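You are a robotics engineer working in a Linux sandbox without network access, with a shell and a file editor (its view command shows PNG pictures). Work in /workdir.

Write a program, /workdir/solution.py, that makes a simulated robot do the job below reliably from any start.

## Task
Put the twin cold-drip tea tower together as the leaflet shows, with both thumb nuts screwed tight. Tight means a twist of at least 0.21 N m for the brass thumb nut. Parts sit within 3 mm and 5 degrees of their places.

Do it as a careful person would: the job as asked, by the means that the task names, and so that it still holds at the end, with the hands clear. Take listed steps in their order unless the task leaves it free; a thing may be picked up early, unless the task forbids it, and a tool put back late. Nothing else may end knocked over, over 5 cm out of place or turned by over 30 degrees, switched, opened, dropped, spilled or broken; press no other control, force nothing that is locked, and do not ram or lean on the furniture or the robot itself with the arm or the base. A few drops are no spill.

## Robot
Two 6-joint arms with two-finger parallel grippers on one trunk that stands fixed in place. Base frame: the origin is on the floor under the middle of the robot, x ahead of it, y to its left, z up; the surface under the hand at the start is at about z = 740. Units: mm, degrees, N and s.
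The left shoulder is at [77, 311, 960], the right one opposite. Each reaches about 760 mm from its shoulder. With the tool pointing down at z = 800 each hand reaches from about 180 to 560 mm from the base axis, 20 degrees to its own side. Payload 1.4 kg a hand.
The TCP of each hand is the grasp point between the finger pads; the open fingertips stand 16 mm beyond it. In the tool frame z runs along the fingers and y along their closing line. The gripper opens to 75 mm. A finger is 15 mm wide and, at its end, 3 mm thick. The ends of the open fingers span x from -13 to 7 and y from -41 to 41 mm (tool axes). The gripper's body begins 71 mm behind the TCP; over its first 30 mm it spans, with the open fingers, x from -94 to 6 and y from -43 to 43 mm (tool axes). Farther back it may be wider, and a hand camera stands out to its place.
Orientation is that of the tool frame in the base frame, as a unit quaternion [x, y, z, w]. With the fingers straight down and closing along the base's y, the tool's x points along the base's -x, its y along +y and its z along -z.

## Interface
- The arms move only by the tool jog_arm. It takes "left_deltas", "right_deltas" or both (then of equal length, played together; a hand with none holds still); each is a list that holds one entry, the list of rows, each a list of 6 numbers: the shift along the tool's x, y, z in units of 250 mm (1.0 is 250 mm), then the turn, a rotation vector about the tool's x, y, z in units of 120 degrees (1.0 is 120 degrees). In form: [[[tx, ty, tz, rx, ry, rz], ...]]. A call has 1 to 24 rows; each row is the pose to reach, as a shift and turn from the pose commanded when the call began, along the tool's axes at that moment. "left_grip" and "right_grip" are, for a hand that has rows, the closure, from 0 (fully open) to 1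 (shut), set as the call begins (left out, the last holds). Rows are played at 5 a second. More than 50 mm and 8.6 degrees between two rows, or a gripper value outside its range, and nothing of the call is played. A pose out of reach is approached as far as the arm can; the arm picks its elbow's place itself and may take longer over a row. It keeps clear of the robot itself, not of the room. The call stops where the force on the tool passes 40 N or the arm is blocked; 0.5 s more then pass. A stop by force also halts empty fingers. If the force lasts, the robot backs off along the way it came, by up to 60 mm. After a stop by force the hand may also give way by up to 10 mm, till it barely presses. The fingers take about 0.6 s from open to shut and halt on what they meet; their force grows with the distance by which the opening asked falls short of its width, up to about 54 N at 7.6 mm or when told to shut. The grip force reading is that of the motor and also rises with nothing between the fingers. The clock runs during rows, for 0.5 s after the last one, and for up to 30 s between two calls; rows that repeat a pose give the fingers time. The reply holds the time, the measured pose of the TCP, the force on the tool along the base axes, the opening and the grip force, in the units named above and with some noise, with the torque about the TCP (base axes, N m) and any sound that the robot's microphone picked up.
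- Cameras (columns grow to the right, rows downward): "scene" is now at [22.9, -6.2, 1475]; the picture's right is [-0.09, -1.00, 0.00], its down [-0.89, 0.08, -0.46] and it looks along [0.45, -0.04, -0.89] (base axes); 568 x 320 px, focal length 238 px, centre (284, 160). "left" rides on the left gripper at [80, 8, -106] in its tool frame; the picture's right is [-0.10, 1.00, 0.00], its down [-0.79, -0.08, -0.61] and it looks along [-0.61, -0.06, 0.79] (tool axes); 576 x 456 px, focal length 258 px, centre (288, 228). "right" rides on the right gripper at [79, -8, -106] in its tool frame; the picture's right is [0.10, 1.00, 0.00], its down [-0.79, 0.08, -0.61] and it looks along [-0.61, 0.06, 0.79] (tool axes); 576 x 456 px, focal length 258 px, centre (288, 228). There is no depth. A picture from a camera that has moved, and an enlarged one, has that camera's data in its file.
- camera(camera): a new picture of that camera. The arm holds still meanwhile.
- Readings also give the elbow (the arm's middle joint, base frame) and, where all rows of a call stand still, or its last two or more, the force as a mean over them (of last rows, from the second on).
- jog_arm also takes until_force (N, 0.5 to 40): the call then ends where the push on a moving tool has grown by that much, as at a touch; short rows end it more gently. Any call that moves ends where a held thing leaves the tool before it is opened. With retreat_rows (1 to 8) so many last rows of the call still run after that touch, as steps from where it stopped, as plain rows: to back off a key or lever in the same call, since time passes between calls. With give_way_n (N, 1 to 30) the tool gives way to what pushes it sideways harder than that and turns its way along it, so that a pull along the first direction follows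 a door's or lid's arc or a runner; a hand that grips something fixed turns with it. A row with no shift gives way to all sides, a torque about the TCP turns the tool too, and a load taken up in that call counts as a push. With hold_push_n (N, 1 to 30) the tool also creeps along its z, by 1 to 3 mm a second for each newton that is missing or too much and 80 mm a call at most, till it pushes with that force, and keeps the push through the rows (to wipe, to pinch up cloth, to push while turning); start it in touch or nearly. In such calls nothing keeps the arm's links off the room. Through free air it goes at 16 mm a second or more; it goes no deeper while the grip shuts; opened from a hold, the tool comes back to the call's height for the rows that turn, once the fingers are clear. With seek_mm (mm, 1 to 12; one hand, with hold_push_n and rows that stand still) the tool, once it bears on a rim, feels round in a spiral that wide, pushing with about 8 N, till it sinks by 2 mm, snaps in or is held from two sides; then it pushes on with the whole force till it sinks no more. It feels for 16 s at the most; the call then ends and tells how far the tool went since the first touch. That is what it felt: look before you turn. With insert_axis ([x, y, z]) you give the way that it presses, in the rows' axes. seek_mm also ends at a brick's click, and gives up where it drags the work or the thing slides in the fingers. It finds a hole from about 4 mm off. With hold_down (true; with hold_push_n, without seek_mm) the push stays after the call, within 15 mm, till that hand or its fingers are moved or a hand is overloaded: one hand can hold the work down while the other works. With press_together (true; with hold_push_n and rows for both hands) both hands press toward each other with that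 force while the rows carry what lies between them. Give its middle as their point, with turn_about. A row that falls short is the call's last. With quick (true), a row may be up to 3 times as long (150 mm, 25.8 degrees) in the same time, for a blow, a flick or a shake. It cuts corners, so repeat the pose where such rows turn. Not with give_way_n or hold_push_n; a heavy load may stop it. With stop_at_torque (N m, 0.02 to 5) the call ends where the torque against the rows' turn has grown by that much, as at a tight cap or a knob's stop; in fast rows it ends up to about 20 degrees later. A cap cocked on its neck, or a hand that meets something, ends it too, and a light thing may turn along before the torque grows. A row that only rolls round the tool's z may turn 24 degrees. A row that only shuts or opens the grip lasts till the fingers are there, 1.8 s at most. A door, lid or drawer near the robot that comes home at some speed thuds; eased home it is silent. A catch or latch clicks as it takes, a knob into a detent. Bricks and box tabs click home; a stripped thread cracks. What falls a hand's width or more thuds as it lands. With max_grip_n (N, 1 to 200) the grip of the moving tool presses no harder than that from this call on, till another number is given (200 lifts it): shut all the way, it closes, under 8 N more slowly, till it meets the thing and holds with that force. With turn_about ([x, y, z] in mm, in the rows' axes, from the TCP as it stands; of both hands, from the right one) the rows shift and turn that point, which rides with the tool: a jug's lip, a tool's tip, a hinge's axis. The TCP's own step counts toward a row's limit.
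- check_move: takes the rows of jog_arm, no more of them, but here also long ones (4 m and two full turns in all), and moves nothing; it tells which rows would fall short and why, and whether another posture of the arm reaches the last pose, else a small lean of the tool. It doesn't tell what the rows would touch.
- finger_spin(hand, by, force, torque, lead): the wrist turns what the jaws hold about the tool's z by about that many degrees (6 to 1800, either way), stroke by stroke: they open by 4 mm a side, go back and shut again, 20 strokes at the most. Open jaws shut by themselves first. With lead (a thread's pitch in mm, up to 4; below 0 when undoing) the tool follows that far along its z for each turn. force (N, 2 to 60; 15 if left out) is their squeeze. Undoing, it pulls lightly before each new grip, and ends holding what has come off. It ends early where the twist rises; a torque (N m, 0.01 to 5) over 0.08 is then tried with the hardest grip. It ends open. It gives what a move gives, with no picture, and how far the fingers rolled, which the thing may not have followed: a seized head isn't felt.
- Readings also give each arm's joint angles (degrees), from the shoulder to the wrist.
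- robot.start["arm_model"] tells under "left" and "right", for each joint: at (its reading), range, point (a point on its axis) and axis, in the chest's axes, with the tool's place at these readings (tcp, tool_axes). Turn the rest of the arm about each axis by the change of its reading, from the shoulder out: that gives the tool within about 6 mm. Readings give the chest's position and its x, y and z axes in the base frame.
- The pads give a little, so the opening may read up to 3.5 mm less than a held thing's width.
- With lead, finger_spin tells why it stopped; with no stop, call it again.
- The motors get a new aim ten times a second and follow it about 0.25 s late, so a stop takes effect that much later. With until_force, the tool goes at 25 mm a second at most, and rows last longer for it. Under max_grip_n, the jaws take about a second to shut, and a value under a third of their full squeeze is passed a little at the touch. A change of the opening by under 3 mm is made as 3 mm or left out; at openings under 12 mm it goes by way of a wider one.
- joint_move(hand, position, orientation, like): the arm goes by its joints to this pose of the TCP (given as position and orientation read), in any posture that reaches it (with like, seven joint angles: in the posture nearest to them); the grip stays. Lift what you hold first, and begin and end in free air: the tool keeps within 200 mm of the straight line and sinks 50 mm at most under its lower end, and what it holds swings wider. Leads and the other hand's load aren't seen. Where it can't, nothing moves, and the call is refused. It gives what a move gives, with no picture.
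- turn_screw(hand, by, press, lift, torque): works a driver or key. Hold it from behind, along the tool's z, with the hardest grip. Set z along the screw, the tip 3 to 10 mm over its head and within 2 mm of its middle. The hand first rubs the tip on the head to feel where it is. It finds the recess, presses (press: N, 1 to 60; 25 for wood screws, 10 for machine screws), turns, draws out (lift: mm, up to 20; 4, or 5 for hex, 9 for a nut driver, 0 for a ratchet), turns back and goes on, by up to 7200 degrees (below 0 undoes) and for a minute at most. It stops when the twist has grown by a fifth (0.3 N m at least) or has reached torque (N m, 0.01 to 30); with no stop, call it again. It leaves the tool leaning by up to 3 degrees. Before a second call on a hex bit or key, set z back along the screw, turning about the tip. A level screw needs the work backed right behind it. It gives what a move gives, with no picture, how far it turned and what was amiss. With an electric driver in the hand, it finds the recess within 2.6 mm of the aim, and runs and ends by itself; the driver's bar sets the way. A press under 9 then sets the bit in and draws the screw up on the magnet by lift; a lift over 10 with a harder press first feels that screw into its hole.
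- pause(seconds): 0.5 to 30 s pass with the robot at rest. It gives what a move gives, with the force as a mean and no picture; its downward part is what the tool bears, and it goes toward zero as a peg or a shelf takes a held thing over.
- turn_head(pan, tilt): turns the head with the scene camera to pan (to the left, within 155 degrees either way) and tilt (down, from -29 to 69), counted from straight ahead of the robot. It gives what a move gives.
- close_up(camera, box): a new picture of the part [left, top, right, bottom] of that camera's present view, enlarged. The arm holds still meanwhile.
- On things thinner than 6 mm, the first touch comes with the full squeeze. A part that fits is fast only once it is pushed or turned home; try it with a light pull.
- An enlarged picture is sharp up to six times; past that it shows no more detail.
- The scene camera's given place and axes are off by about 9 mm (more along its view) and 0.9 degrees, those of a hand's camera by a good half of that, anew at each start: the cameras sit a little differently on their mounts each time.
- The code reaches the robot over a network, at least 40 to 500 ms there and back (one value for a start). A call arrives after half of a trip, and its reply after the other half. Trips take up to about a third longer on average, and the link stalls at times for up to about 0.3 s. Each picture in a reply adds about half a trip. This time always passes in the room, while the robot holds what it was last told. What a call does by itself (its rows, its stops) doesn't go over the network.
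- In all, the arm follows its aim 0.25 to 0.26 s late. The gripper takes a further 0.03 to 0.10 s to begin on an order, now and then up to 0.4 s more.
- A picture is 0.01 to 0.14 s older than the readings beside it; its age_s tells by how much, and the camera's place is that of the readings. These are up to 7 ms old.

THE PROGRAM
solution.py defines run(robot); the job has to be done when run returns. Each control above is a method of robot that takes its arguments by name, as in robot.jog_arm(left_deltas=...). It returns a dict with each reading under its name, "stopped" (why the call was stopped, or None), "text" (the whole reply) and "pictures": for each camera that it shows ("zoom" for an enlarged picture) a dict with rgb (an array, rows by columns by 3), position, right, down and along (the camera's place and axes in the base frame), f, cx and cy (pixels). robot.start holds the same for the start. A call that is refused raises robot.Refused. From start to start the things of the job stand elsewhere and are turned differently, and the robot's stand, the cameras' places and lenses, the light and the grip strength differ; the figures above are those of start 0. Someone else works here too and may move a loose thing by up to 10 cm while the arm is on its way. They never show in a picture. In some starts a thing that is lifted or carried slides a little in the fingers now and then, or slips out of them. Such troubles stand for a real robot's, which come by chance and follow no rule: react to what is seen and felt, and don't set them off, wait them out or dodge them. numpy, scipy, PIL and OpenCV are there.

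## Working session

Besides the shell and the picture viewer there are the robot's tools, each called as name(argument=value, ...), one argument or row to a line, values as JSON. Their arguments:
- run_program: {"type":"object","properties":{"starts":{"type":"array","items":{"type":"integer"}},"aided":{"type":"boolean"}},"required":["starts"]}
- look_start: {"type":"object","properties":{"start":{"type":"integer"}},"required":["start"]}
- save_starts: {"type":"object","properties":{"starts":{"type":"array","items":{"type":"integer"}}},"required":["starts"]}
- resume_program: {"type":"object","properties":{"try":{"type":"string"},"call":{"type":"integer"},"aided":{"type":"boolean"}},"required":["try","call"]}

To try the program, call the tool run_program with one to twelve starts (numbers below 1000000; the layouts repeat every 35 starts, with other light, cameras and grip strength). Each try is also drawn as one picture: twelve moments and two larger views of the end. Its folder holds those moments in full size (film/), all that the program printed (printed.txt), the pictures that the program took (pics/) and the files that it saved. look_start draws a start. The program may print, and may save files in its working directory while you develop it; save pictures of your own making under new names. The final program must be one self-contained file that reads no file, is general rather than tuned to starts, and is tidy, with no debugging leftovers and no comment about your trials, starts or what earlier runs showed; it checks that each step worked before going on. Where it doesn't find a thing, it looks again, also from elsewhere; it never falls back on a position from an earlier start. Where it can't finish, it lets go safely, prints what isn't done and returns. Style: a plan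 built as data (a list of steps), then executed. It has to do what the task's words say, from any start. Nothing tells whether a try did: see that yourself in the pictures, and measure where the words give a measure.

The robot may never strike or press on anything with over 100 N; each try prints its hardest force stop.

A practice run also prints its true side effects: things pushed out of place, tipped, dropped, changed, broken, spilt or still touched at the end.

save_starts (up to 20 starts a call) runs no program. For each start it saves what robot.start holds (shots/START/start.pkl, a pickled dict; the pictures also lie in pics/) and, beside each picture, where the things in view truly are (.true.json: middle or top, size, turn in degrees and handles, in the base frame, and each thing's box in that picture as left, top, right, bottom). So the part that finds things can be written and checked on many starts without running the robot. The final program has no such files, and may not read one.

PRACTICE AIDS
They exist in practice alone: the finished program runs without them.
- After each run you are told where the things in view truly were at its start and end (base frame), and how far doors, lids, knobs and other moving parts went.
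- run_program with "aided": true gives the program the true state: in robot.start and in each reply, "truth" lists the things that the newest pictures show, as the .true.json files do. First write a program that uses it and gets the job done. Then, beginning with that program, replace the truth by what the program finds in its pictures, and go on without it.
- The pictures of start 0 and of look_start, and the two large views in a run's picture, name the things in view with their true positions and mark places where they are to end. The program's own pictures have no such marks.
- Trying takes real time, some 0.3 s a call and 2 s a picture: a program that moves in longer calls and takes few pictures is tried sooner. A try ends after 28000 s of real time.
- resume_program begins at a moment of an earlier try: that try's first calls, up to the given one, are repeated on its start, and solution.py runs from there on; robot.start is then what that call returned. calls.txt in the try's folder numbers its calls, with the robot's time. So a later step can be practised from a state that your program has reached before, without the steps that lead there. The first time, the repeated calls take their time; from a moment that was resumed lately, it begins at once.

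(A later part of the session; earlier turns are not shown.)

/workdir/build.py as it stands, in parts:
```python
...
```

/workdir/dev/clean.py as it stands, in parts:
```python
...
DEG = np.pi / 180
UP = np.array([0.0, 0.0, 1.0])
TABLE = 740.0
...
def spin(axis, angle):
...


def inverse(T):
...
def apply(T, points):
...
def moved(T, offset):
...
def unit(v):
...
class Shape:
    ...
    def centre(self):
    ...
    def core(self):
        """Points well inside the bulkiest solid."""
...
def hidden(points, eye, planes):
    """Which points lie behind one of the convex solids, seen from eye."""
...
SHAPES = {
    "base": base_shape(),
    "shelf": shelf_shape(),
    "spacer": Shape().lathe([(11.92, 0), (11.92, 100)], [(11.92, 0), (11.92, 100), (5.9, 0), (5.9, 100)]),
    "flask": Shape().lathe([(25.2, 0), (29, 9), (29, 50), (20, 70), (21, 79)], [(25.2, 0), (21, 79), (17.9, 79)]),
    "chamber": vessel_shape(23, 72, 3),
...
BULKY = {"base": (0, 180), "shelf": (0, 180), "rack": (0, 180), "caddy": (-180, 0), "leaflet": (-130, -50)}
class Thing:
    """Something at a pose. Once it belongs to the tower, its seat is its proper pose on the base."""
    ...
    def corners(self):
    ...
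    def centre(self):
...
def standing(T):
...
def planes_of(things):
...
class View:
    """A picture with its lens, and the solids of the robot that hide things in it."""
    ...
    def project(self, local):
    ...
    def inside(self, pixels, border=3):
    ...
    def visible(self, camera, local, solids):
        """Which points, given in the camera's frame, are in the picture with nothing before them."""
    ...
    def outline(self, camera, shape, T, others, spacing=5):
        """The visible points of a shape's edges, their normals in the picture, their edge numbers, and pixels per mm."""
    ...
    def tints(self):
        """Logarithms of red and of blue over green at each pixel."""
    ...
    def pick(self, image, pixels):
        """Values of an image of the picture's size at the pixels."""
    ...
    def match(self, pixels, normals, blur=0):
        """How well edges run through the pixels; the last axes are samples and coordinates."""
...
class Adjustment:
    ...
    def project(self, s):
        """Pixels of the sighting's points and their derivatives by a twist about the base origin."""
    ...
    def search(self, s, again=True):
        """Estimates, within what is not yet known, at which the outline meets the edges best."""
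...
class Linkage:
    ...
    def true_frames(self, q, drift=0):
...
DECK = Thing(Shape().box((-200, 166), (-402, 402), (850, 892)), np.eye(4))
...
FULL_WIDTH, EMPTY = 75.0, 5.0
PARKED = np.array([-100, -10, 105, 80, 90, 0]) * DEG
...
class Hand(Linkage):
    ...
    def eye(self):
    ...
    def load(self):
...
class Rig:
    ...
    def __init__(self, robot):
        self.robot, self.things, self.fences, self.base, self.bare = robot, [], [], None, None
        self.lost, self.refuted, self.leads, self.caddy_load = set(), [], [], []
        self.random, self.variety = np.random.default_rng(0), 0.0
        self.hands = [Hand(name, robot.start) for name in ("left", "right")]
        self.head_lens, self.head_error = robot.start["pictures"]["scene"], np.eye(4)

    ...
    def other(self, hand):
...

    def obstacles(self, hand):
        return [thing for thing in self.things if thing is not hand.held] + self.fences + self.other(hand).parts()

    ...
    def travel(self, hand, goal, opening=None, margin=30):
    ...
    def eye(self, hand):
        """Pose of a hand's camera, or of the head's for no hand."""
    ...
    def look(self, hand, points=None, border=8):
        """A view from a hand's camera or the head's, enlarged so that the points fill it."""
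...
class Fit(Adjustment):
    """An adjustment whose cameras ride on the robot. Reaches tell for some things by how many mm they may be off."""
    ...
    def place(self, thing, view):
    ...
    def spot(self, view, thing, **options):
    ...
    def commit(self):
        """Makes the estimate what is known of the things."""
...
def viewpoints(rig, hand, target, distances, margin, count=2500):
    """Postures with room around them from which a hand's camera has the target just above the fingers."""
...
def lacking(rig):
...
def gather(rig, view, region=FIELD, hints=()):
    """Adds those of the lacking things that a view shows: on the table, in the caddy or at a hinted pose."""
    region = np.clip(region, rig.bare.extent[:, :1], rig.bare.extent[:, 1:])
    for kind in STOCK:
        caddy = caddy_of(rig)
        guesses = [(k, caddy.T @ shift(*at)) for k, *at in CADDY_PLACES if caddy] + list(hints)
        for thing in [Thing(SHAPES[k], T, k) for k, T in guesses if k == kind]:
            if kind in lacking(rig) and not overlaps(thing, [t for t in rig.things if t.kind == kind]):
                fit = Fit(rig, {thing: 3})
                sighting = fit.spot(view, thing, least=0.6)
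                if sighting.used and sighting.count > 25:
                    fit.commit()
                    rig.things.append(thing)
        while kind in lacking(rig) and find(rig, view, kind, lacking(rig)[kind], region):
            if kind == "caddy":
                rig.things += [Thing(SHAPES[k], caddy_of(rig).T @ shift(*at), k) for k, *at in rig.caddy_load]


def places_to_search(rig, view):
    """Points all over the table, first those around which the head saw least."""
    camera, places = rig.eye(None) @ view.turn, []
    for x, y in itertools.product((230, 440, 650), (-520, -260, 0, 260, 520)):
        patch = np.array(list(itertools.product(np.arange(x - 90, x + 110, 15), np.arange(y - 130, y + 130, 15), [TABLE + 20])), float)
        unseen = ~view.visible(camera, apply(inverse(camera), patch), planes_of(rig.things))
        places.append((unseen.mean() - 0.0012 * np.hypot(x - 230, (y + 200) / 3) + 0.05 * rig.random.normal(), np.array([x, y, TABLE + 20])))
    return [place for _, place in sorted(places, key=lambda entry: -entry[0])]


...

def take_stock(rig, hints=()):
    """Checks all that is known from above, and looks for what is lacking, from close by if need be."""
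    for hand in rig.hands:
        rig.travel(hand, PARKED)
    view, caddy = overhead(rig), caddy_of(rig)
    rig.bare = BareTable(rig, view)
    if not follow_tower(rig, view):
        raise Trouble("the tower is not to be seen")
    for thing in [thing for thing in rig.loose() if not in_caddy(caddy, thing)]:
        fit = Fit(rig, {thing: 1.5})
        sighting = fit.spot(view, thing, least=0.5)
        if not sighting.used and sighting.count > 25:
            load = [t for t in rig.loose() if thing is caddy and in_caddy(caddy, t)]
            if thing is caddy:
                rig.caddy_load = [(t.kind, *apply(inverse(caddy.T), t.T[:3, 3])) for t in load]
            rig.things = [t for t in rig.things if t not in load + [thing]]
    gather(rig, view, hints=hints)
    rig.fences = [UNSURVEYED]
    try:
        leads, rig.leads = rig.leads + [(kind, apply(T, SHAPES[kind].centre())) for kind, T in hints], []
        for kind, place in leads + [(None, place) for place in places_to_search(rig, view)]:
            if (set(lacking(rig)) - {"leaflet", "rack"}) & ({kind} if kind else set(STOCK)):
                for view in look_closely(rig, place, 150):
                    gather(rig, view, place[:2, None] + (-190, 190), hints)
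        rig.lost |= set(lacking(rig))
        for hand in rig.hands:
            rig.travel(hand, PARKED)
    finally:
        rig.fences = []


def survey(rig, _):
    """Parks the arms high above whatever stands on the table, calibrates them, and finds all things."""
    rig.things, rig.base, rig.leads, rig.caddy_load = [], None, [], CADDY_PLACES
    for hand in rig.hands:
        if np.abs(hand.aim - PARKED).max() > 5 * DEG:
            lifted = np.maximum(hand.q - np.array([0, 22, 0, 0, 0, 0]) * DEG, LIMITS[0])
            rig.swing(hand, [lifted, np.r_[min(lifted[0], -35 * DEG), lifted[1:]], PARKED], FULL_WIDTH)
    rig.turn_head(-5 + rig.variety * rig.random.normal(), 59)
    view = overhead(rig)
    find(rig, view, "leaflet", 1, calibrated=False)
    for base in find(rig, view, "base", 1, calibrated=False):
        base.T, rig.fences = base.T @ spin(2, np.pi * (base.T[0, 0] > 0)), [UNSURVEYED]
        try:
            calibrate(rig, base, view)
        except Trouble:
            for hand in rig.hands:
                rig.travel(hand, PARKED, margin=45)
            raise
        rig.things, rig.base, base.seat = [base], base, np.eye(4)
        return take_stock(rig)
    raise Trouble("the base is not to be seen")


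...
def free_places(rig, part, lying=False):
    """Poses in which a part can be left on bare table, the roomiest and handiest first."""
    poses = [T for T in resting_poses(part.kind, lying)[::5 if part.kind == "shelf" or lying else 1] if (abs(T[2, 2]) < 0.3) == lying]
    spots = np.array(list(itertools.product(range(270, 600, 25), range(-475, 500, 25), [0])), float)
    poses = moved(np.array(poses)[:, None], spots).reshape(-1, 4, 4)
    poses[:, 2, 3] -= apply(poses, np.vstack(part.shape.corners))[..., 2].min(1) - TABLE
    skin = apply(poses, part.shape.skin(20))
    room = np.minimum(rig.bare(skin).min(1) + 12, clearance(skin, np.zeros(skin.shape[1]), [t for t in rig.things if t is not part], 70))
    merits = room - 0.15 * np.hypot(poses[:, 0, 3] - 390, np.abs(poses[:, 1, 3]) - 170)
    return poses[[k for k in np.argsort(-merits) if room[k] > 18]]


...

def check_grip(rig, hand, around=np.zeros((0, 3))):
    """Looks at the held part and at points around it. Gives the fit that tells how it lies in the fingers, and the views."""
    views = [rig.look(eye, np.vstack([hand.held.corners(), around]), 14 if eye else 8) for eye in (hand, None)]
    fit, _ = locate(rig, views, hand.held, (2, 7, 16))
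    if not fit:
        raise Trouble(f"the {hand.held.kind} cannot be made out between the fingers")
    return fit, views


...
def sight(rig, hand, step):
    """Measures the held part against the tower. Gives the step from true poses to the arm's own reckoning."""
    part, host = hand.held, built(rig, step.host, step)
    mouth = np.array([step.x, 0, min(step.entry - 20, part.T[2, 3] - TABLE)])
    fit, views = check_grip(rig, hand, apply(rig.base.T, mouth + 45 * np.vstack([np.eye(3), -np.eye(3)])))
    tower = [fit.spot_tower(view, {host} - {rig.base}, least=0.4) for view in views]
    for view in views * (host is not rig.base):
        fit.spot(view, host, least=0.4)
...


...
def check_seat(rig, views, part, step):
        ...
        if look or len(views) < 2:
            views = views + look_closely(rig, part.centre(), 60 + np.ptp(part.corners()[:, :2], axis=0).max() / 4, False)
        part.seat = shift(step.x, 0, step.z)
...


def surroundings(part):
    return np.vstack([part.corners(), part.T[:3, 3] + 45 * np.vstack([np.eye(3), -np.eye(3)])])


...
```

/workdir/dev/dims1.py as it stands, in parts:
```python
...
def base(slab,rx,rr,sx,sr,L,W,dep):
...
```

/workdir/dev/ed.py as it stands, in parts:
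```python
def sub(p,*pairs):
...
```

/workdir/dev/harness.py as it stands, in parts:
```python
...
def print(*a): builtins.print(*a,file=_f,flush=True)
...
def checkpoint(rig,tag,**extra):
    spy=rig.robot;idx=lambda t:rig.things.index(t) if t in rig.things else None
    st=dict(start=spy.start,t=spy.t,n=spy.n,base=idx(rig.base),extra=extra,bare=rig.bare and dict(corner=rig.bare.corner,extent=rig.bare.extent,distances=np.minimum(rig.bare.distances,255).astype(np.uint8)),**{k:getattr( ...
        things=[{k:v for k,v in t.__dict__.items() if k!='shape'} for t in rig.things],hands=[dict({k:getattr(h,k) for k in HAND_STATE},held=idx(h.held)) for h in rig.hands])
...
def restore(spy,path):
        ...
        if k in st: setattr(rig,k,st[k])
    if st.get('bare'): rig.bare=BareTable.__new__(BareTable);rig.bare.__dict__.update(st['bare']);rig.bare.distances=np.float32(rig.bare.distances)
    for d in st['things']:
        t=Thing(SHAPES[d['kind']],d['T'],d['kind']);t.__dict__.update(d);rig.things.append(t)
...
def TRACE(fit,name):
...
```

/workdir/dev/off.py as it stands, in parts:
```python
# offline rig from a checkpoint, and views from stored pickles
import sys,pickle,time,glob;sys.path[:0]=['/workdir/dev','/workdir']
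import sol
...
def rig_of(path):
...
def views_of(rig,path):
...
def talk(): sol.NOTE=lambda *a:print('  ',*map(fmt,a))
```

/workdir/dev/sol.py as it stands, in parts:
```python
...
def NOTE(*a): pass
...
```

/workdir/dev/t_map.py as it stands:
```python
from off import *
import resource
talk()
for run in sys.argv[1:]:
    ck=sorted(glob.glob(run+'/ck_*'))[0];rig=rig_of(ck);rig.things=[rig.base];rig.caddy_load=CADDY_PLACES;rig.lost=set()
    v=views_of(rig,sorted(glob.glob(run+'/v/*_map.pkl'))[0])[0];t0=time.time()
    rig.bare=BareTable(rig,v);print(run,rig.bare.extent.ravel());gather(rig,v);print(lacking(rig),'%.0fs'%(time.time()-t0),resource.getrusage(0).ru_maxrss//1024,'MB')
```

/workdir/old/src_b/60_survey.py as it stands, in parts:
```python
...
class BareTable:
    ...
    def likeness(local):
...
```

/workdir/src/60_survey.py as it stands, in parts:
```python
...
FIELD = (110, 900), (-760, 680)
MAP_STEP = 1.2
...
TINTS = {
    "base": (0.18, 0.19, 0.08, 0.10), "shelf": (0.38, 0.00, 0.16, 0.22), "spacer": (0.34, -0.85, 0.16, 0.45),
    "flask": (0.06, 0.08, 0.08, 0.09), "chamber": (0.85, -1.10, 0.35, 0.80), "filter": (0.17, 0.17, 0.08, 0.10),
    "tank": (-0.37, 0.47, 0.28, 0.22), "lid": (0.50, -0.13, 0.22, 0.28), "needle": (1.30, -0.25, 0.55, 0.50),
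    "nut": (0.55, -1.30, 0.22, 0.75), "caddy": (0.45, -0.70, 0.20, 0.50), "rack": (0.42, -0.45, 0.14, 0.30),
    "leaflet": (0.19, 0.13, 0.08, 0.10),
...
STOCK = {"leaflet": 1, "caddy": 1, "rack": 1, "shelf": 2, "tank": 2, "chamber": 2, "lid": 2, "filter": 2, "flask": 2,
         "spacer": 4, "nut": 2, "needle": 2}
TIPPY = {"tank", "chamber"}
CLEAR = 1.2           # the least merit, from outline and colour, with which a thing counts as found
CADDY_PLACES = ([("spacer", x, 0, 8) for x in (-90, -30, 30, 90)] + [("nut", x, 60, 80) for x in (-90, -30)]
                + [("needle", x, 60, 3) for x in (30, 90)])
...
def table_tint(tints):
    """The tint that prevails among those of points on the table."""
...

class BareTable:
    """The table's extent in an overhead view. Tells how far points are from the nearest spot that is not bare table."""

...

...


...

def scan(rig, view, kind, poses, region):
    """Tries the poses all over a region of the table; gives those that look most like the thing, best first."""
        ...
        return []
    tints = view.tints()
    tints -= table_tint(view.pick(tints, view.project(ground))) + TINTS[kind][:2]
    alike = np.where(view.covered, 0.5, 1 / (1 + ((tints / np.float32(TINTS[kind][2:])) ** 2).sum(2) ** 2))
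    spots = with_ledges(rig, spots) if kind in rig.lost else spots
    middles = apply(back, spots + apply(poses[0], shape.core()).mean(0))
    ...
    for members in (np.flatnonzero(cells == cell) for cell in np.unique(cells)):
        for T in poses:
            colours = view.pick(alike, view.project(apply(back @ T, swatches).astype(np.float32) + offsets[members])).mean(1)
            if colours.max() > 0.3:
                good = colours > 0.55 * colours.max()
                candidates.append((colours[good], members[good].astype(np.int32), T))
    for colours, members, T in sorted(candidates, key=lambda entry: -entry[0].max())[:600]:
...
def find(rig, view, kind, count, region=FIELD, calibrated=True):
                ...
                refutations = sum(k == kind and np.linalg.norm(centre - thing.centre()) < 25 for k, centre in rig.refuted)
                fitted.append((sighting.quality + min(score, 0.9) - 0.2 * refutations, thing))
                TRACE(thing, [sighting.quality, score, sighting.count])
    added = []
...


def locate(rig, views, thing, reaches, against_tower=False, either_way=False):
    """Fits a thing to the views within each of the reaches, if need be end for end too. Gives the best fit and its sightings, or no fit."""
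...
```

View /tmp/a.png

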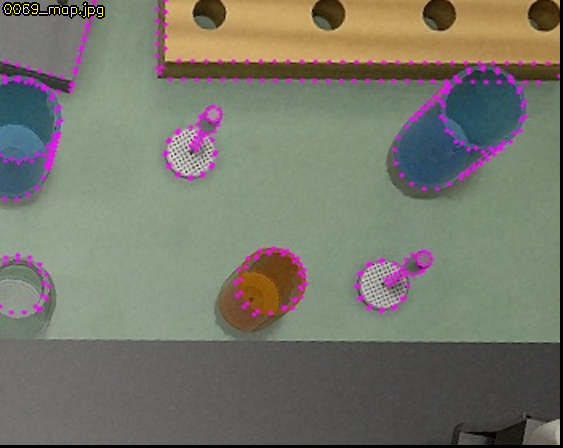

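```bash
cd /workdir; export OPENBLAS_NUM_THREADS=1; python3 - <<'E'
import sys;sys.path[:0]=['dev']
from ed import sub
sub('60_survey.py','''    tints = view.tints()
    tints -= table_tint(view.pick(tints, view.project(ground))) + TINTS[kind][:2]
    alike = np.where(view.covered, 0.5, 1 / (1 + ((tints / np.float32(TINTS[kind][2:])) ** 2).sum(2) ** 2))
''','''    alike = likeness(view, kind, view.project(ground))
''','''def scan(rig''','''def likeness(view, kind, table_pixels):
    """How much each pixel's tint is that of a kind of thing. From a hand's camera, sheen may wash it out toward white."""
    tints, (own, white, leeways) = view.tints(), np.float32([TINTS[kind][:2], TINTS["leaflet"][:2], TINTS[kind][2:]])
    tints -= table_tint(view.pick(tints, table_pixels))
    alike = [(1 - 0.3 * sheen) / (1 + (((tints - own - sheen * (white - own)) / leeways) ** 2).sum(2) ** 2)
             for sheen in ((0, 0.35, 0.65) if view.hand else (0,))]
    return np.where(view.covered, 0.5, np.max(alike, 0))


def scan(rig''','"flask": (0.06, 0.08, 0.08, 0.09)','"flask": (0.045, 0.06, 0.10, 0.11)',
'''                fitted.append((sighting.quality + min(score, 0.9) - 0.2 * refutations, thing))
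''','''                poise = 0 if standing(thing.T) else -0.08 if thing.T[2, 2] < np.cos(40 * DEG) else -0.3
                fitted.append((sighting.quality + min(score, 0.9) + poise - 0.2 * refutations, thing))
''','CLEAR = 1.2 ','CLEAR = 1.18')
s=open('src/65_calibration.py').read()
a=s.index('def places_to_search');b=s.index('def take_stock')
s=s[:a]+'''def patches_to_search(rig, view):
    """Patches of points all over the table, first those of which the head saw least."""
    camera, patches = rig.eye(None) @ view.turn, []
    for x, y in itertools.product((230, 440, 650), (-480, -240, 0, 240, 480)):
        patch = np.array(list(itertools.product(np.arange(x - 80, x + 110, 20), np.arange(y - 120, y + 130, 20), [TABLE + 15])), float)
        unseen = ~view.visible(camera, apply(inverse(camera), patch), planes_of(rig.things))
        urgency = unseen.mean() - 0.0016 * np.hypot(x - 230, (y + 350) / 3) + 0.03 * rig.random.normal()
        patches.append((urgency, np.vstack([patch[unseen], patch[::3]])))
    return [patch for _, patch in sorted(patches, key=lambda entry: -entry[0])]


def around(point, distance):
    return point + distance * np.vstack([np.eye(3), -np.eye(3)])


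def look_closely(rig, points, half_width, steepness=0.4):
    """A view from a free hand that shows as many of the points as can be, in a list that is empty if neither can look."""
    target = (points.min(0) + points.max(0)) / 2
    for hand in sorted(rig.hands, key=lambda h: -h.side * target[1]):
        q = viewpoints(rig, hand, target, (2 * half_width + 60, 2 * half_width + 160), 35)[:120]
        if len(q) and not hand.held:
            eyes = (hand.true_frames(q)[:, 6] @ hand.mount)[:, :3, 3]
            things = planes_of(t for t in rig.things + [DECK] if np.linalg.norm(t.centre() - target) > 30)
            merits = [steepness * unit(eye - target)[2] - hidden(points, eye, things).mean() for eye in eyes]
            rig.travel(rig.other(hand), PARKED)
            rig.travel(hand, q[np.argmax(merits + 0.04 * rig.random.normal(size=len(q)))], FULL_WIDTH)
            return [rig.look(hand, around(target, half_width))]
    return []


'''+s[b:]
open('src/65_calibration.py','w').write(s)
sub('65_calibration.py','''        for kind, place in leads + [(None, place) for place in places_to_search(rig, view)]:
            if (set(lacking(rig)) - {"leaflet", "rack"}) & ({kind} if kind else set(STOCK)):
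                NOTE("searching", str(lacking(rig)), place)
                for view in look_closely(rig, place, 150):
                    gather(rig, view, place[:2, None] + (-190, 190), hints)
''','''        searches = [({kind}, around(place + 15 * UP, 25)) for kind, place in leads[:8]]
        for kinds, points in searches + [(set(STOCK) - {"leaflet", "rack"}, patch) for patch in patches_to_search(rig, view)]:
            if kinds & set(lacking(rig)):
                NOTE("searching", str(lacking(rig)), points.mean(0))
                for view in look_closely(rig, points, 150):
                    gather(rig, view, points.mean(0)[:2, None] + (-200, 200), hints)
''')
sub('80_skills.py','look_closely(rig, part.centre(), 60 + np.ptp(part.corners()[:, :2], axis=0).max() / 4, False)','look_closely(rig, part.corners()[::5], 60 + np.ptp(part.corners()[:, :2], axis=0).max() / 4, 0)',
'apply(rig.base.T, mouth + 45 * np.vstack([np.eye(3), -np.eye(3)]))','apply(rig.base.T, around(mouth, 45))','part.T[:3, 3] + 45 * np.vstack([np.eye(3), -np.eye(3)])','around(part.T[:3, 3], 45)',
'def check_grip(rig, hand, around=','def check_grip(rig, hand, nearby=','hand.held.corners(), around]','hand.held.corners(), nearby]')
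import re
for f in('70_grasps.py','80_skills.py'):
    s=open('src/'+f).read()
    s=re.sub(r'(?<![a-z] )\baround\b(?![( ][a-z(])|(?<=, )around\b(?!\()|(?<=    )around\b(?!\()','obstacles',s)
    open('src/'+f,'w').write(s)
E
grep -n 'around' src/70* src/80*; grep -n 'obstacles' src/70* src/80* | grep '"""'; python3 build.py; python3 dev/undef.py dev/clean.py | grep -v unused
cat > /tmp/p.py <<'E'
import sys;sys.path[:0]=['/workdir/dev']
from off import *
talk()
for run in('runs/028_start108','runs/028_start107'):
    rig=rig_of(sorted(glob.glob(run+'/ck_*'))[0]);print(run)
    for f in sorted(glob.glob(run+'/v/*search.pkl')):
        v=views_of(rig,f)[0];print(f[-15:]);keep=list(rig.things);gather(rig,v);rig.things=keep
E
python3 /tmp/p.py | grep -B1 '^   '; python3 dev/t_map.py runs/028_start109 runs/028_start105 runs/028_start110| grep 'tank\|chamber\|flask'
```

```text
src/70_grasps.py:68:    """How comfortably the hand works around each tool pose; not above zero where it cannot.
src/70_grasps.py:184:    """The hand and the tool poses of the longest clockwise stroke around a nut, and the way to its first pose."""
src/80_skills.py:62:    """Looks at the held part and at points around it. Gives the fit that tells how it lies in the fingers, and the views."""
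src/80_skills.py:156:    fit, views = check_grip(rig, hand, apply(rig.base.T, around(mouth, 45)))
src/80_skills.py:260:    return np.vstack([part.corners(), around(part.T[:3, 3], 45)])
never used: {'run'}
methods never used: ['doubt']
0069_search.pkl
   found lid [161.92 79.72 768.61] 82.66 [0.92 0.74 46]
   lead filter [246.69 -167.29 774.85] 96.80 [0.8 0.35 17]
   lead filter [234.87 68.71 775.09] 89.81 [0.52 0.42 86]
   lead filter [235.44 69.12 776.4] 87.23 [0.5 0.39 76]
0073_search.pkl
   found lid [277.77 241.07 767.15] 86.02 [0.81 0.82 92]
0075_search.pkl
   found lid [379.42 -302.01 796.53] 86.86 [0.97 0.76 17]
   lead filter [229.8 -33.14 775.34] 100.54 [0.61 0.58 36]
--
0081_search.pkl
   found lid [181.4 -427.98 749.57] 0.19 [0.74 0.79 86]
0084_search.pkl
   found lid [272.27 376.51 768.53] 89.51 [0.66 0.91 24]
0088_search.pkl
   found lid [363.7 -286.45 796.83] 92.12 [0.74 0.79 87]
   lead filter [569.42 -182.85 773.3] 0.12 [0.53 0.43 26]
0090_search.pkl
   found lid [360.67 -433.8 796.11] 98.07 [0.85 0.54 65]
0094_search.pkl
   found lid [426.77 108.06 767.34] 94.39 [0.75 0.89 85]
   lead filter [291.29 40.87 753.38] 101.25 [0.68 0.42 19]
0096_search.pkl
   found lid [287.38 301.24 767.34] 94.40 [0.77 0.89 92]
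0099_search.pkl
   found lid [463.3 214.06 777.8] 91.81 [0.82 1.02 57]
0103_search.pkl
   found lid [569.52 -153.56 768.8] 92.80 [0.61 0.66 33]
0108_search.pkl
   found lid [325.18 402.69 768.37] 97.79 [0.52 0.83 43]
0113_search.pkl
   found lid [425 -445.9 796.5] 90.00 [0.9 1.32 12]
0117_search.pkl
   lead lid [710.77 597.39 767.65] 89.93 [0.53 0.47 86]
   lead lid [706.58 593.83 768.41] 89.64 [0.52 0.44 85]
--
0074_search.pkl
   found lid [179.59 184.59 768.68] 99.23 [0.67 0.7 38]
0077_search.pkl
   found lid [226.45 360.3 769.56] 85.53 [0.86 0.77 81]
0081_search.pkl
   found lid [375.79 -447.6 796.14] 111.75 [0.91 0.8 34]
0084_search.pkl
   found lid [296.87 403.03 792] 90.39 [0.66 0.68 34]
0087_search.pkl
   found lid [345.85 -135.7 790.42] 94.09 [0.92 0.88 46]
0091_search.pkl
   found lid [334.8 -66.12 770.92] 6.15 [0.52 0.83 49]
0093_search.pkl
   found lid [406.36 235.85 768.48] 93.70 [0.81 0.88 85]
0096_search.pkl
   found lid [386.07 -441.47 797.17] 90.38 [0.62 0.93 80]
0099_search.pkl
   found lid [562.12 -129.82 769.3] 87.22 [0.67 0.85 82]
0103_search.pkl
   found lid [458.69 264.73 849.08] 94.43 [0.64 1 48]
0105_search.pkl
   found lid [295.18 419.87 792.31] 89.88 [0.62 1.2 90]
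0109_search.pkl
   found lid [443.57 -425.84 796.02] 100.06 [0.95 0.79 53]
0114_search.pkl
   found lid [442.16 427.6 848.92] 84.99 [0.54 0.81 28]
   found tank [313.32 -46.99 786.98] 0.46 [0.62 0.92 110]
   found tank [320.63 -353.08 786.51] 0.12 [0.59 0.84 101]
   found chamber [605.08 -374.78 775.38] 0.13 [0.62 0.87 71]
   found chamber [212.96 -220.72 775.53] 0.36 [0.76 0.69 67]
   found flask [207.7 -47.88 779.5] 0.05 [0.78 0.77 46]
   found flask [302.66 80.69 779.53] 1.51 [0.71 0.78 57]
   found tank [653.85 -362.97 786.64] 0.53 [0.56 1.01 89]
   found tank [336.23 -350.21 776.52] 54.78 [0.54 0.75 99]
   found chamber [498.79 -509.9 774.55] 0.14 [0.62 0.93 69]
   found chamber [671.78 -455.09 774.72] 0.15 [0.59 0.81 65]
   found flask [380 -521.93 779.54] 0.29 [0.82 0.91 56]
   found flask [252.5 -68.82 779.54] 0.09 [0.74 0.84 54]
   found tank [565.68 -384.26 785.79] 0.91 [0.59 0.81 89]
   found tank [588.8 -165.92 768.02] 88.77 [0.59 0.79 90]
   found chamber [361.62 -247.6 775.69] 0.46 [0.67 0.88 81]
   lead chamber [358.61 -403.81 766.98] 67.97 [0.53 0.6 76]
   lead chamber [351.41 -402.62 768] 51.12 [0.5 0.61 72]
   lead chamber [358.61 -403.81 766.98] 67.97 [0.53 0.6 76]
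   lead chamber [351.41 -402.62 768] 51.12 [0.5 0.61 72]
   found flask [543.97 -5.53 779.55] 0.98 [0.78 0.81 60]
   found flask [265.07 -222.99 779.52] 1.17 [0.74 0.8 56]
{'chamber': 1} 17s 196 MB
```

```bash
cd /workdir; export OPENBLAS_NUM_THREADS=1; python3 - <<'E'
s=open('src/60_survey.py').read()
a=s.index('class BareTable:')
s=s[:a]+'''class TableMap:
    """What an overhead view tells of the table: its extent, where it is bare, and what has changed since the first such view."""

    def __init__(self, rig, view):
        self.view, self.camera, self.first = view, rig.eye(None) @ view.turn, rig.map.first if rig.map else view.rgb
        tints = cv2.blur(view.tints(), (5, 5))
        bare = np.abs(tints - table_tint(tints[::9, ::9].reshape(-1, 2))).max(2) < 0.13
        self.distances = MAP_STEP * cv2.distanceTransform(bare.astype(np.uint8), cv2.DIST_L2, 3)
        corner = self.camera[:2, 3] + MAP_STEP * view.centre[::-1]
        xs, ys = (corner[k] - MAP_STEP * np.flatnonzero((self.distances > 8).mean(1 - k) > 0.12) for k in (0, 1))
        self.extent = np.array([(FIELD[0][0], xs.max()), (ys.min(), ys.max())])
        now, then = (np.log(cv2.blur(np.float32(rgb), (3, 3)) + 15) for rgb in (view.rgb, self.first))
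        self.changed = cv2.blur(np.abs(now - then).max(2), (5, 5)) > 0.06

    def at(self, image, points):
        return self.view.pick(image, self.view.project(apply(inverse(self.camera), points)))

    def bare_around(self, points):
        """How far it is from beneath each point to the nearest spot that is not bare table."""
        return self.at(self.distances, points * (1, 1, 0) + TABLE * UP)

    def unseen(self, points, things):
        return ~self.view.visible(self.camera, apply(inverse(self.camera), points), planes_of(things))


def resting_poses(kind, toppled):
    """The ways in which a thing may rest on the table with its middle over the origin."""
    shape = SHAPES[kind]
    if kind in BULKY:
        turns = spin(2, np.arange(*BULKY[kind], 3) * DEG)
    elif toppled:
        turns = [spin(2, a * DEG) @ spin(1, tilt * DEG) for tilt in TOPPLES[kind] for a in range(0, 360, 12 if tilt < 180 else 360)]
    else:
        turns = [np.eye(4)]
    lift = 9 if kind == "shelf" else 0
    return [moved(T, np.r_[-apply(T, shape.centre())[:2], TABLE + lift - apply(T, np.vstack(shape.corners))[:, 2].min()]) for T in turns]


def with_ledges(rig, spots):
    """The spots on the table, and above them those on the flat tops of known things."""
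    layers = [spots]
    for thing in [thing for thing in rig.things if thing.kind in BULKY and thing.kind != "leaflet"]:
        for planes, corners in zip(thing.planes(), thing.shape.corners):
            top = apply(thing.T, corners)[:, 2].max()
            if np.ptp(corners[:, 1]) > 30:
                layers.append(spots[((spots + (top - 4) * UP) @ planes[:, :3].T + planes[:, 3]).max(1) < 0] + (top - TABLE) * UP)
    return np.vstack(layers)


class Scan:
    """The search for one kind of thing in a region of the table that a view shows."""

    def __init__(self, rig, view, kind, region):
        self.rig, self.view, self.kind, self.shape = rig, view, kind, SHAPES[kind]
        self.camera, self.others = rig.eye(view.hand) @ view.turn, planes_of(rig.things)
        self.back, self.step = inverse(self.camera), 8 if kind in BULKY else 3.5
        self.spots = np.stack(np.meshgrid(*(np.arange(*span, self.step) for span in region), 0), -1).reshape(-1, 3)
        ground = apply(self.back, self.spots[::max(1, len(self.spots) // 1500)] + TABLE * UP)
        self.ground = ground[view.visible(self.camera, ground, self.others)]
        self.swatches = np.vstack([self.shape.core()[:16], np.outer([5, 8, 10, 12, 14] * (kind in TIPPY), UP)])

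    @functools.cached_property
    def likeness(self):
        """How much each pixel's tint is the kind's. From a hand's camera, sheen may wash it out toward white."""
        tints, (own, white, leeways) = self.view.tints(), np.float32([TINTS[self.kind][:2], TINTS["leaflet"][:2], TINTS[self.kind][2:]])
        tints -= table_tint(self.view.pick(tints, self.view.project(self.ground)))
        alike = [(1 - 0.3 * sheen) / (1 + (((tints - own - sheen * (white - own)) / leeways) ** 2).sum(2) ** 2)
                 for sheen in ((0, 0.35, 0.65) if self.view.hand else (0,))]
        return np.where(self.view.covered, 0.5, np.max(alike, 0))

    def pixels(self, T, points, spots):
        return self.view.project(apply(self.back @ T, points).astype(np.float32) + np.float32(spots @ self.camera[:3, :3])[:, None])

    def colours(self, T, spots):
        return self.view.pick(self.likeness, self.pixels(T, self.swatches, spots)).mean(1)

    def scores(self, T, spots, colours):
        """How much the picture looks like the thing at a pose shifted to each of the spots."""
        points, normals, _, scale = self.view.outline(self.camera, self.shape, moved(T, spots[colours.argmax()]), self.others[:0], 1.75 * self.step)
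        if len(points) < 10:
            return 0 * colours
        blur = min((0, 1.2, 2.5, 5), key=lambda b: abs(b - 0.4 * self.step * scale))
        return self.view.match(self.pixels(T, points, spots), normals, blur) * (0.4 + 0.6 * colours)

    def candidates(self):
        """The poses that look most like the thing, with their scores, best first."""
        if len(self.ground) < 20:
            return []
        mishap, view, groups, found = self.kind in self.rig.lost, self.view, [], []
        poses = resting_poses(self.kind, False) + (resting_poses(self.kind, True) if self.kind in (self.rig.lost | TIPPY) & set(TOPPLES) else [])
        spots = with_ledges(self.rig, self.spots) if mishap else self.spots
        near = apply(poses[0], self.shape.core()).mean(0) + 3 * self.step * np.array([(0, 0, 0), (1, 0, 0), (-1, 0, 0), (0, 1, 0), (0, -1, 0)])
        pixels = self.pixels(np.eye(4), near, spots)
        spots = spots[view.inside(pixels[:, 0], -15) & (view.pick(self.likeness, pixels).max(1) > 0.5)]
        spots = spots[np.any([view.visible(self.camera, apply(self.back, spots + point), self.others) for point in near[1:]], 0)]
        cells = np.floor(spots / (0.042 * self.step * np.median(np.linalg.norm(self.ground, axis=1)))) @ (1, 1000, 0.001)
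        for members in (np.float32(spots[cells == cell]) for cell in np.unique(cells)):
            for T in poses:
                colours = self.colours(T, members)
                if self.kind not in TIPPY and (members[0, 2] > 0 or not standing(T)):
                    colours *= self.rig.map.may_be_new(apply(T, self.swatches[:8]) + members[:, None], self.rig.things)
                if colours.max() > 0.3:
                    good = colours > 0.55 * colours.max()
                    groups.append((T, members[good], colours[good]))
        for T, members, colours in sorted(groups, key=lambda group: -group[2].max())[:600]:
            scores = self.scores(T, members, colours)
            for _ in range(2):
                at = members[scores.argmax()]
                found.append((scores.max(), moved(T, at)))
                scores[np.linalg.norm(members - at, axis=1) < 30] = 0
        return sorted(found, key=lambda entry: -entry[0])

    def merit(self, thing, sighting):
        """How sure it is that a fitted thing is there. What is hidden, unsteady or was refuted before counts against it."""
        here = np.zeros((1, 3))
        score = self.scores(thing.T, here, self.colours(thing.T, here))[0]
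        poise = 0 if standing(thing.T) else -0.05 if thing.T[2, 2] < np.cos(40 * DEG) else -0.3
        refutations = sum(k == self.kind and np.linalg.norm(centre - thing.centre()) < 25 for k, centre in self.rig.refuted)
        TRACE(thing, [sighting.quality, score, sighting.count])
        return sighting.quality + min(score, 0.95) + poise - 0.2 * refutations - 0.012 * max(0, 40 - sighting.count)


def overlaps(thing, others):
    inner = np.c_[apply(thing.T, thing.shape.core()), np.ones(len(thing.shape.core()))]
    return any(((other.planes() @ inner.T).max(1).min(0) < -1).mean() > 0.1
               or other.kind == thing.kind and np.linalg.norm(other.centre() - thing.centre()) < 25 for other in others)


def find(rig, view, kind, count, region=FIELD, calibrated=True):
    """Adds up to count things of a kind that the view clearly shows and that are not known yet. Doubtful ones become leads."""
    scan, fitted, tried, added = Scan(rig, view, kind, region), [], [], []
    for score, T in scan.candidates():
        thing = Thing(SHAPES[kind], T, kind)
        if len(tried) >= 5 * count + 3 or score < 0.25:
            break
        if sum(np.linalg.norm(thing.centre() - centre) < 30 for centre in tried) < (2 if standing(T) else 6) and not overlaps(thing, rig.things):
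            tried.append(thing.centre())
            fit = Fit(rig, {thing: 5}, calibrated)
            sighting = fit.spot(view, thing, least=0.5)
            fit.commit()
            if sighting.used:
                fitted.append((scan.merit(thing, sighting), thing))
    for merit, thing in sorted(fitted, key=lambda entry: -entry[0]):
        if len(added) < count and not overlaps(thing, rig.things):
            NOTE("found" if merit > CLEAR else "lead", kind, thing.centre(), float(np.degrees(np.arccos(np.clip(thing.T[2, 2], -1, 1)))), thing.__dict__.get("note"), float(merit))
            if merit > CLEAR:
                added.append(thing)
                rig.things.append(thing)
            elif not view.hand:
                rig.leads.append((kind, thing.centre()))
    return added


'''+s[s.index('def locate('):]
s=s.replace('''    def unseen(self, points, things):
        return ~self.view.visible(self.camera, apply(inverse(self.camera), points), planes_of(things))
''','''    def unseen(self, points, things):
        return ~self.view.visible(self.camera, apply(inverse(self.camera), points), planes_of(things))

    def may_be_new(self, points, unseen):
        """Whether something may have come to be at each set of points."""
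        return unseen | (self.at(self.changed, points).mean(-1) > 0.6)
''').replace('''            for T in poses:
                colours = self.colours(T, members)
                if self.kind not in TIPPY and (members[0, 2] > 0 or not standing(T)):
                    colours *= self.rig.map.may_be_new(apply(T, self.swatches[:8]) + members[:, None], self.rig.things)
''','''            unseen = mishap and self.rig.map.unseen(members + (TABLE + 12) * UP, self.rig.things)
            for T in poses:
                colours = self.colours(T, members)
                if self.kind not in TIPPY and (members[0, 2] > 0 or not standing(T)):
                    colours *= self.rig.map.may_be_new(apply(T, self.swatches[:8]) + members[:, None], unseen & bool(view.hand))
''').replace('TIPPY = ','''TOPPLES = {"tank": (48, 70, 90, 180), "chamber": (54, 72, 90, 180), "flask": (90, 180), "filter": (100,), "lid": (180,),
           "needle": (85,), "nut": (90,), "spacer": (90,)}
TIPPY = ''')
open('src/60_survey.py','w').write(s)
import sys;sys.path[:0]=['dev']
from ed import sub
sub('50_rig.py','self.base, self.bare =','self.base, self.map =')
sub('65_calibration.py','rig.bare = BareTable(rig, view)','rig.map = TableMap(rig, view)','rig.bare.extent[:, :1], rig.bare.extent[:, 1:]','rig.map.extent[:, :1], rig.map.extent[:, 1:]',
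'def patches_to_search(rig, view):','def patches_to_search(rig):','camera, patches = rig.eye(None) @ view.turn, []','patches = []','~view.visible(camera, apply(inverse(camera), patch), planes_of(rig.things))','rig.map.unseen(patch, rig.things)','in patches_to_search(rig, view)','in patches_to_search(rig)',
'rig.things, rig.base, rig.leads, rig.caddy_load = [], None, [], CADDY_PLACES','rig.things, rig.base, rig.map, rig.leads, rig.caddy_load = [], None, None, [], CADDY_PLACES')
sub('70_grasps.py','rig.bare(skin)','rig.map.bare_around(skin)')
sub('dev/harness.py',"bare=rig.bare and dict(corner=rig.bare.corner,extent=rig.bare.extent,distances=np.minimum(rig.bare.distances,255).astype(np.uint8)),","",
"""    if st.get('bare'): rig.bare=BareTable.__new__(BareTable);rig.bare.__dict__.update(st['bare']);rig.bare.distances=np.float32(rig.bare.distances)
""","""    maps=sorted(glob.glob(os.path.dirname(path)+'/v/*_map.pkl'));maps=[m for m in maps if int(os.path.basename(m)[:4])<=st['n']]
    for m in maps[:1]+maps[-1:]:
        d=pickle.load(open(m,'rb'))[0];v=View(np.ascontiguousarray(cv2.imdecode(d['jpg'],1)[:,:,::-1]),d['f'],d['centre']+.5,d['blockers']);v.turn=d['turn'];rig.map=TableMap(rig,v)
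        os.makedirs('v',exist_ok=True);open('v/'+os.path.basename(m),'wb').write(open(m,'rb').read())
""")
sub('dev/off.py',"""    if st.get('bare'): rig.bare=BareTable.__new__(BareTable);rig.bare.__dict__.update(st['bare']);rig.bare.distances=np.float32(rig.bare.distances)
""","""    maps=sorted(glob.glob(os.path.dirname(path)+'/v/*_map.pkl'));maps=[m for m in maps if int(os.path.basename(m)[:4])<=st['n']]
    for m in maps[:1]+maps[1:][-1:]: rig.map=TableMap(rig,views_of(rig,m)[0])
""","import sys,","import os,sys,")
sub('dev/t_map.py',"rig.bare=BareTable(rig,v);print(run,rig.bare.extent.ravel())","print(run)")
E
python3 build.py; python3 dev/undef.py dev/clean.py | grep -v unused; python3 /tmp/p.py | grep -B1 '^   '; python3 dev/t_map.py runs/028_start109 runs/028_start105 runs/028_start110| grep 'tank\|chamber\|flask\|MB'
```

```text
never used: {'run'}
methods never used: ['doubt']
0069_search.pkl
   found lid [249.59 171.69 749.75] 175.64 [0.52 0.91 33] 1.29
   lead filter [195.31 89.1 752.76] 95.31 [0.66 0.4 58] 1.01
0073_search.pkl
   lead lid [339.72 186.27 771.82] 5.68 [0.55 0.62 28] 1.02
0075_search.pkl
   lead filter [238.65 -169.52 752.99] 98.38 [0.52 0.45 13] 0.59
--
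0081_search.pkl
   lead lid [181.4 -427.98 749.57] 0.19 [0.74 0.3 86] 1.04
   lead lid [181.65 -426.8 750.01] 169.21 [0.74 0.34 72] 1.02
--
0088_search.pkl
   lead lid [296.57 -145.82 771.03] 165.24 [0.52 0.64 27] 0.96
   lead filter [569.42 -182.85 773.3] 0.12 [0.52 0.32 26] 0.67
   lead filter [579.68 -130.66 773.31] 0.02 [0.52 0.28 17] 0.52
--
0094_search.pkl
   lead filter [290.77 41.61 753.17] 98.93 [0.69 0.13 18] 0.51
--
0081_search.pkl
   found lid [192.36 -343.01 750.09] 164.31 [0.89 1.23 23] 1.58
--
0091_search.pkl
   found lid [334.8 -66.12 770.92] 6.16 [0.52 0.72 49] 1.24
0093_search.pkl
   lead lid [280.13 209.8 750.61] 172.09 [0.61 0.48 31] 0.94
--
0105_search.pkl
   lead lid [411.05 407.17 758.32] 175.85 [0.51 0.49 45] 0.95
--
0114_search.pkl
   found lid [457.05 445.6 827.25] 169.74 [0.53 0.77 38] 1.22
   found tank [313.32 -46.99 786.98] 0.46 [0.62 0.93 110] 1.54
   found tank [320.63 -353.09 786.51] 0.12 [0.59 0.87 101] 1.46
   found chamber [212.96 -220.72 775.53] 0.36 [0.76 0.78 67] 1.54
   found chamber [605.08 -374.78 775.38] 0.13 [0.62 0.91 71] 1.53
   found flask [207.7 -47.88 779.5] 0.05 [0.78 0.74 46] 1.53
   found flask [302.66 80.69 779.53] 1.51 [0.71 0.8 57] 1.52
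{} 15s 199 MB
   found tank [653.85 -362.97 786.64] 0.53 [0.56 1.02 89] 1.51
   found tank [326.9 -355.72 767.79] 90.97 [0.62 0.75 100] 1.32
   found chamber [498.35 -509.03 775.24] 0.20 [0.62 0.98 69] 1.57
   found chamber [671.78 -455.09 774.72] 0.15 [0.59 0.8 65] 1.39
   found flask [380 -521.93 779.54] 0.29 [0.82 0.89 56] 1.71
   found flask [252.5 -68.82 779.54] 0.09 [0.74 0.88 54] 1.61
{} 15s 212 MB
   found tank [588.8 -165.92 768.02] 88.77 [0.59 0.9 90] 1.44
   found tank [565.68 -384.26 785.79] 0.91 [0.59 0.85 89] 1.44
   found chamber [361.62 -247.6 775.69] 0.46 [0.67 0.9 81] 1.58
   lead chamber [363.04 -408.4 763.32] 88.69 [0.61 0.58 83] 1.14
   lead chamber [362.5 -406.87 762.12] 84.55 [0.59 0.6 79] 1.13
   lead chamber [356.14 -401.61 768.21] 61.23 [0.53 0.63 75] 1.12
   lead chamber [358.9 -403.55 766.4] 67.55 [0.55 0.61 76] 1.11
   lead chamber [357.08 -401.86 768.49] 56.31 [0.51 0.61 72] 1.07
   lead chamber [363.04 -408.4 763.32] 88.69 [0.61 0.58 83] 1.14
   lead chamber [362.5 -406.87 762.12] 84.55 [0.59 0.6 79] 1.13
   lead chamber [356.14 -401.61 768.21] 61.23 [0.53 0.63 75] 1.12
   lead chamber [358.9 -403.55 766.4] 67.55 [0.55 0.61 76] 1.11
   lead chamber [357.08 -401.86 768.49] 56.31 [0.51 0.61 72] 1.07
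   lead chamber [343.9 -402.22 763.02] 93.98 [0.54 0.55 75] 1.04
   found flask [543.97 -5.53 779.55] 0.98 [0.78 0.87 60] 1.65
   found flask [265.07 -222.99 779.52] 1.17 [0.74 0.83 56] 1.56
{'chamber': 1} 18s 215 MB
```

```bash
cd /workdir; ls; wc -l src/*; ls runs | tail -30; ls dev
```

```text
build.py
dev
k0.py
old
pics
runs
shots
solution.py
src
start0
t.py
tr.py
   106 src/10_geometry.py
   217 src/20_shapes.py
   262 src/30_fitting.py
   111 src/40_arm.py
   399 src/50_rig.py
   226 src/60_survey.py
   200 src/65_calibration.py
   200 src/70_grasps.py
   370 src/80_skills.py
    82 src/90_plan.py
  2173 total
013_start3
014_start11
015_start17
016_start17
017_start17
018_start17
019_start17
020_start17
021_start17
022_start17
023_start17
024_start17
025_start17
026_start17
027_start37
027_start46
027_start59
027_start70
028_start105
028_start106
028_start107
028_start108
028_start109
028_start110
028_start111
028_start112
028_start113
028_start114
028_start115
028_start116
__pycache__
align.py
brief.sh
ck17.pkl
clean.py
data.py
dims.py
dims1.py
dims2.py
dims3.py
e1.py
e2.py
e3.py
e4.py
e5.py
e6.py
ed.py
fit1.py
fit2.py
fit3.py
fit4.py
fric.py
g1.py
harness.py
kin.py
lag.py
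maps.py
mont.py
off.py
r6.py
rect.py
resume.txt
rig0.py
sfm.py
show.py
sol.py
stiff.py
t_find.py
t_lock.py
t_map.py
t_plan.py
t_stroke.py
t_survey.py
t_vp.py
undef.py
viz.py
x1.py
x2.py
x3.py
x4.py
x5.py
x6.py
x7.py
x8.py
x9.py
```

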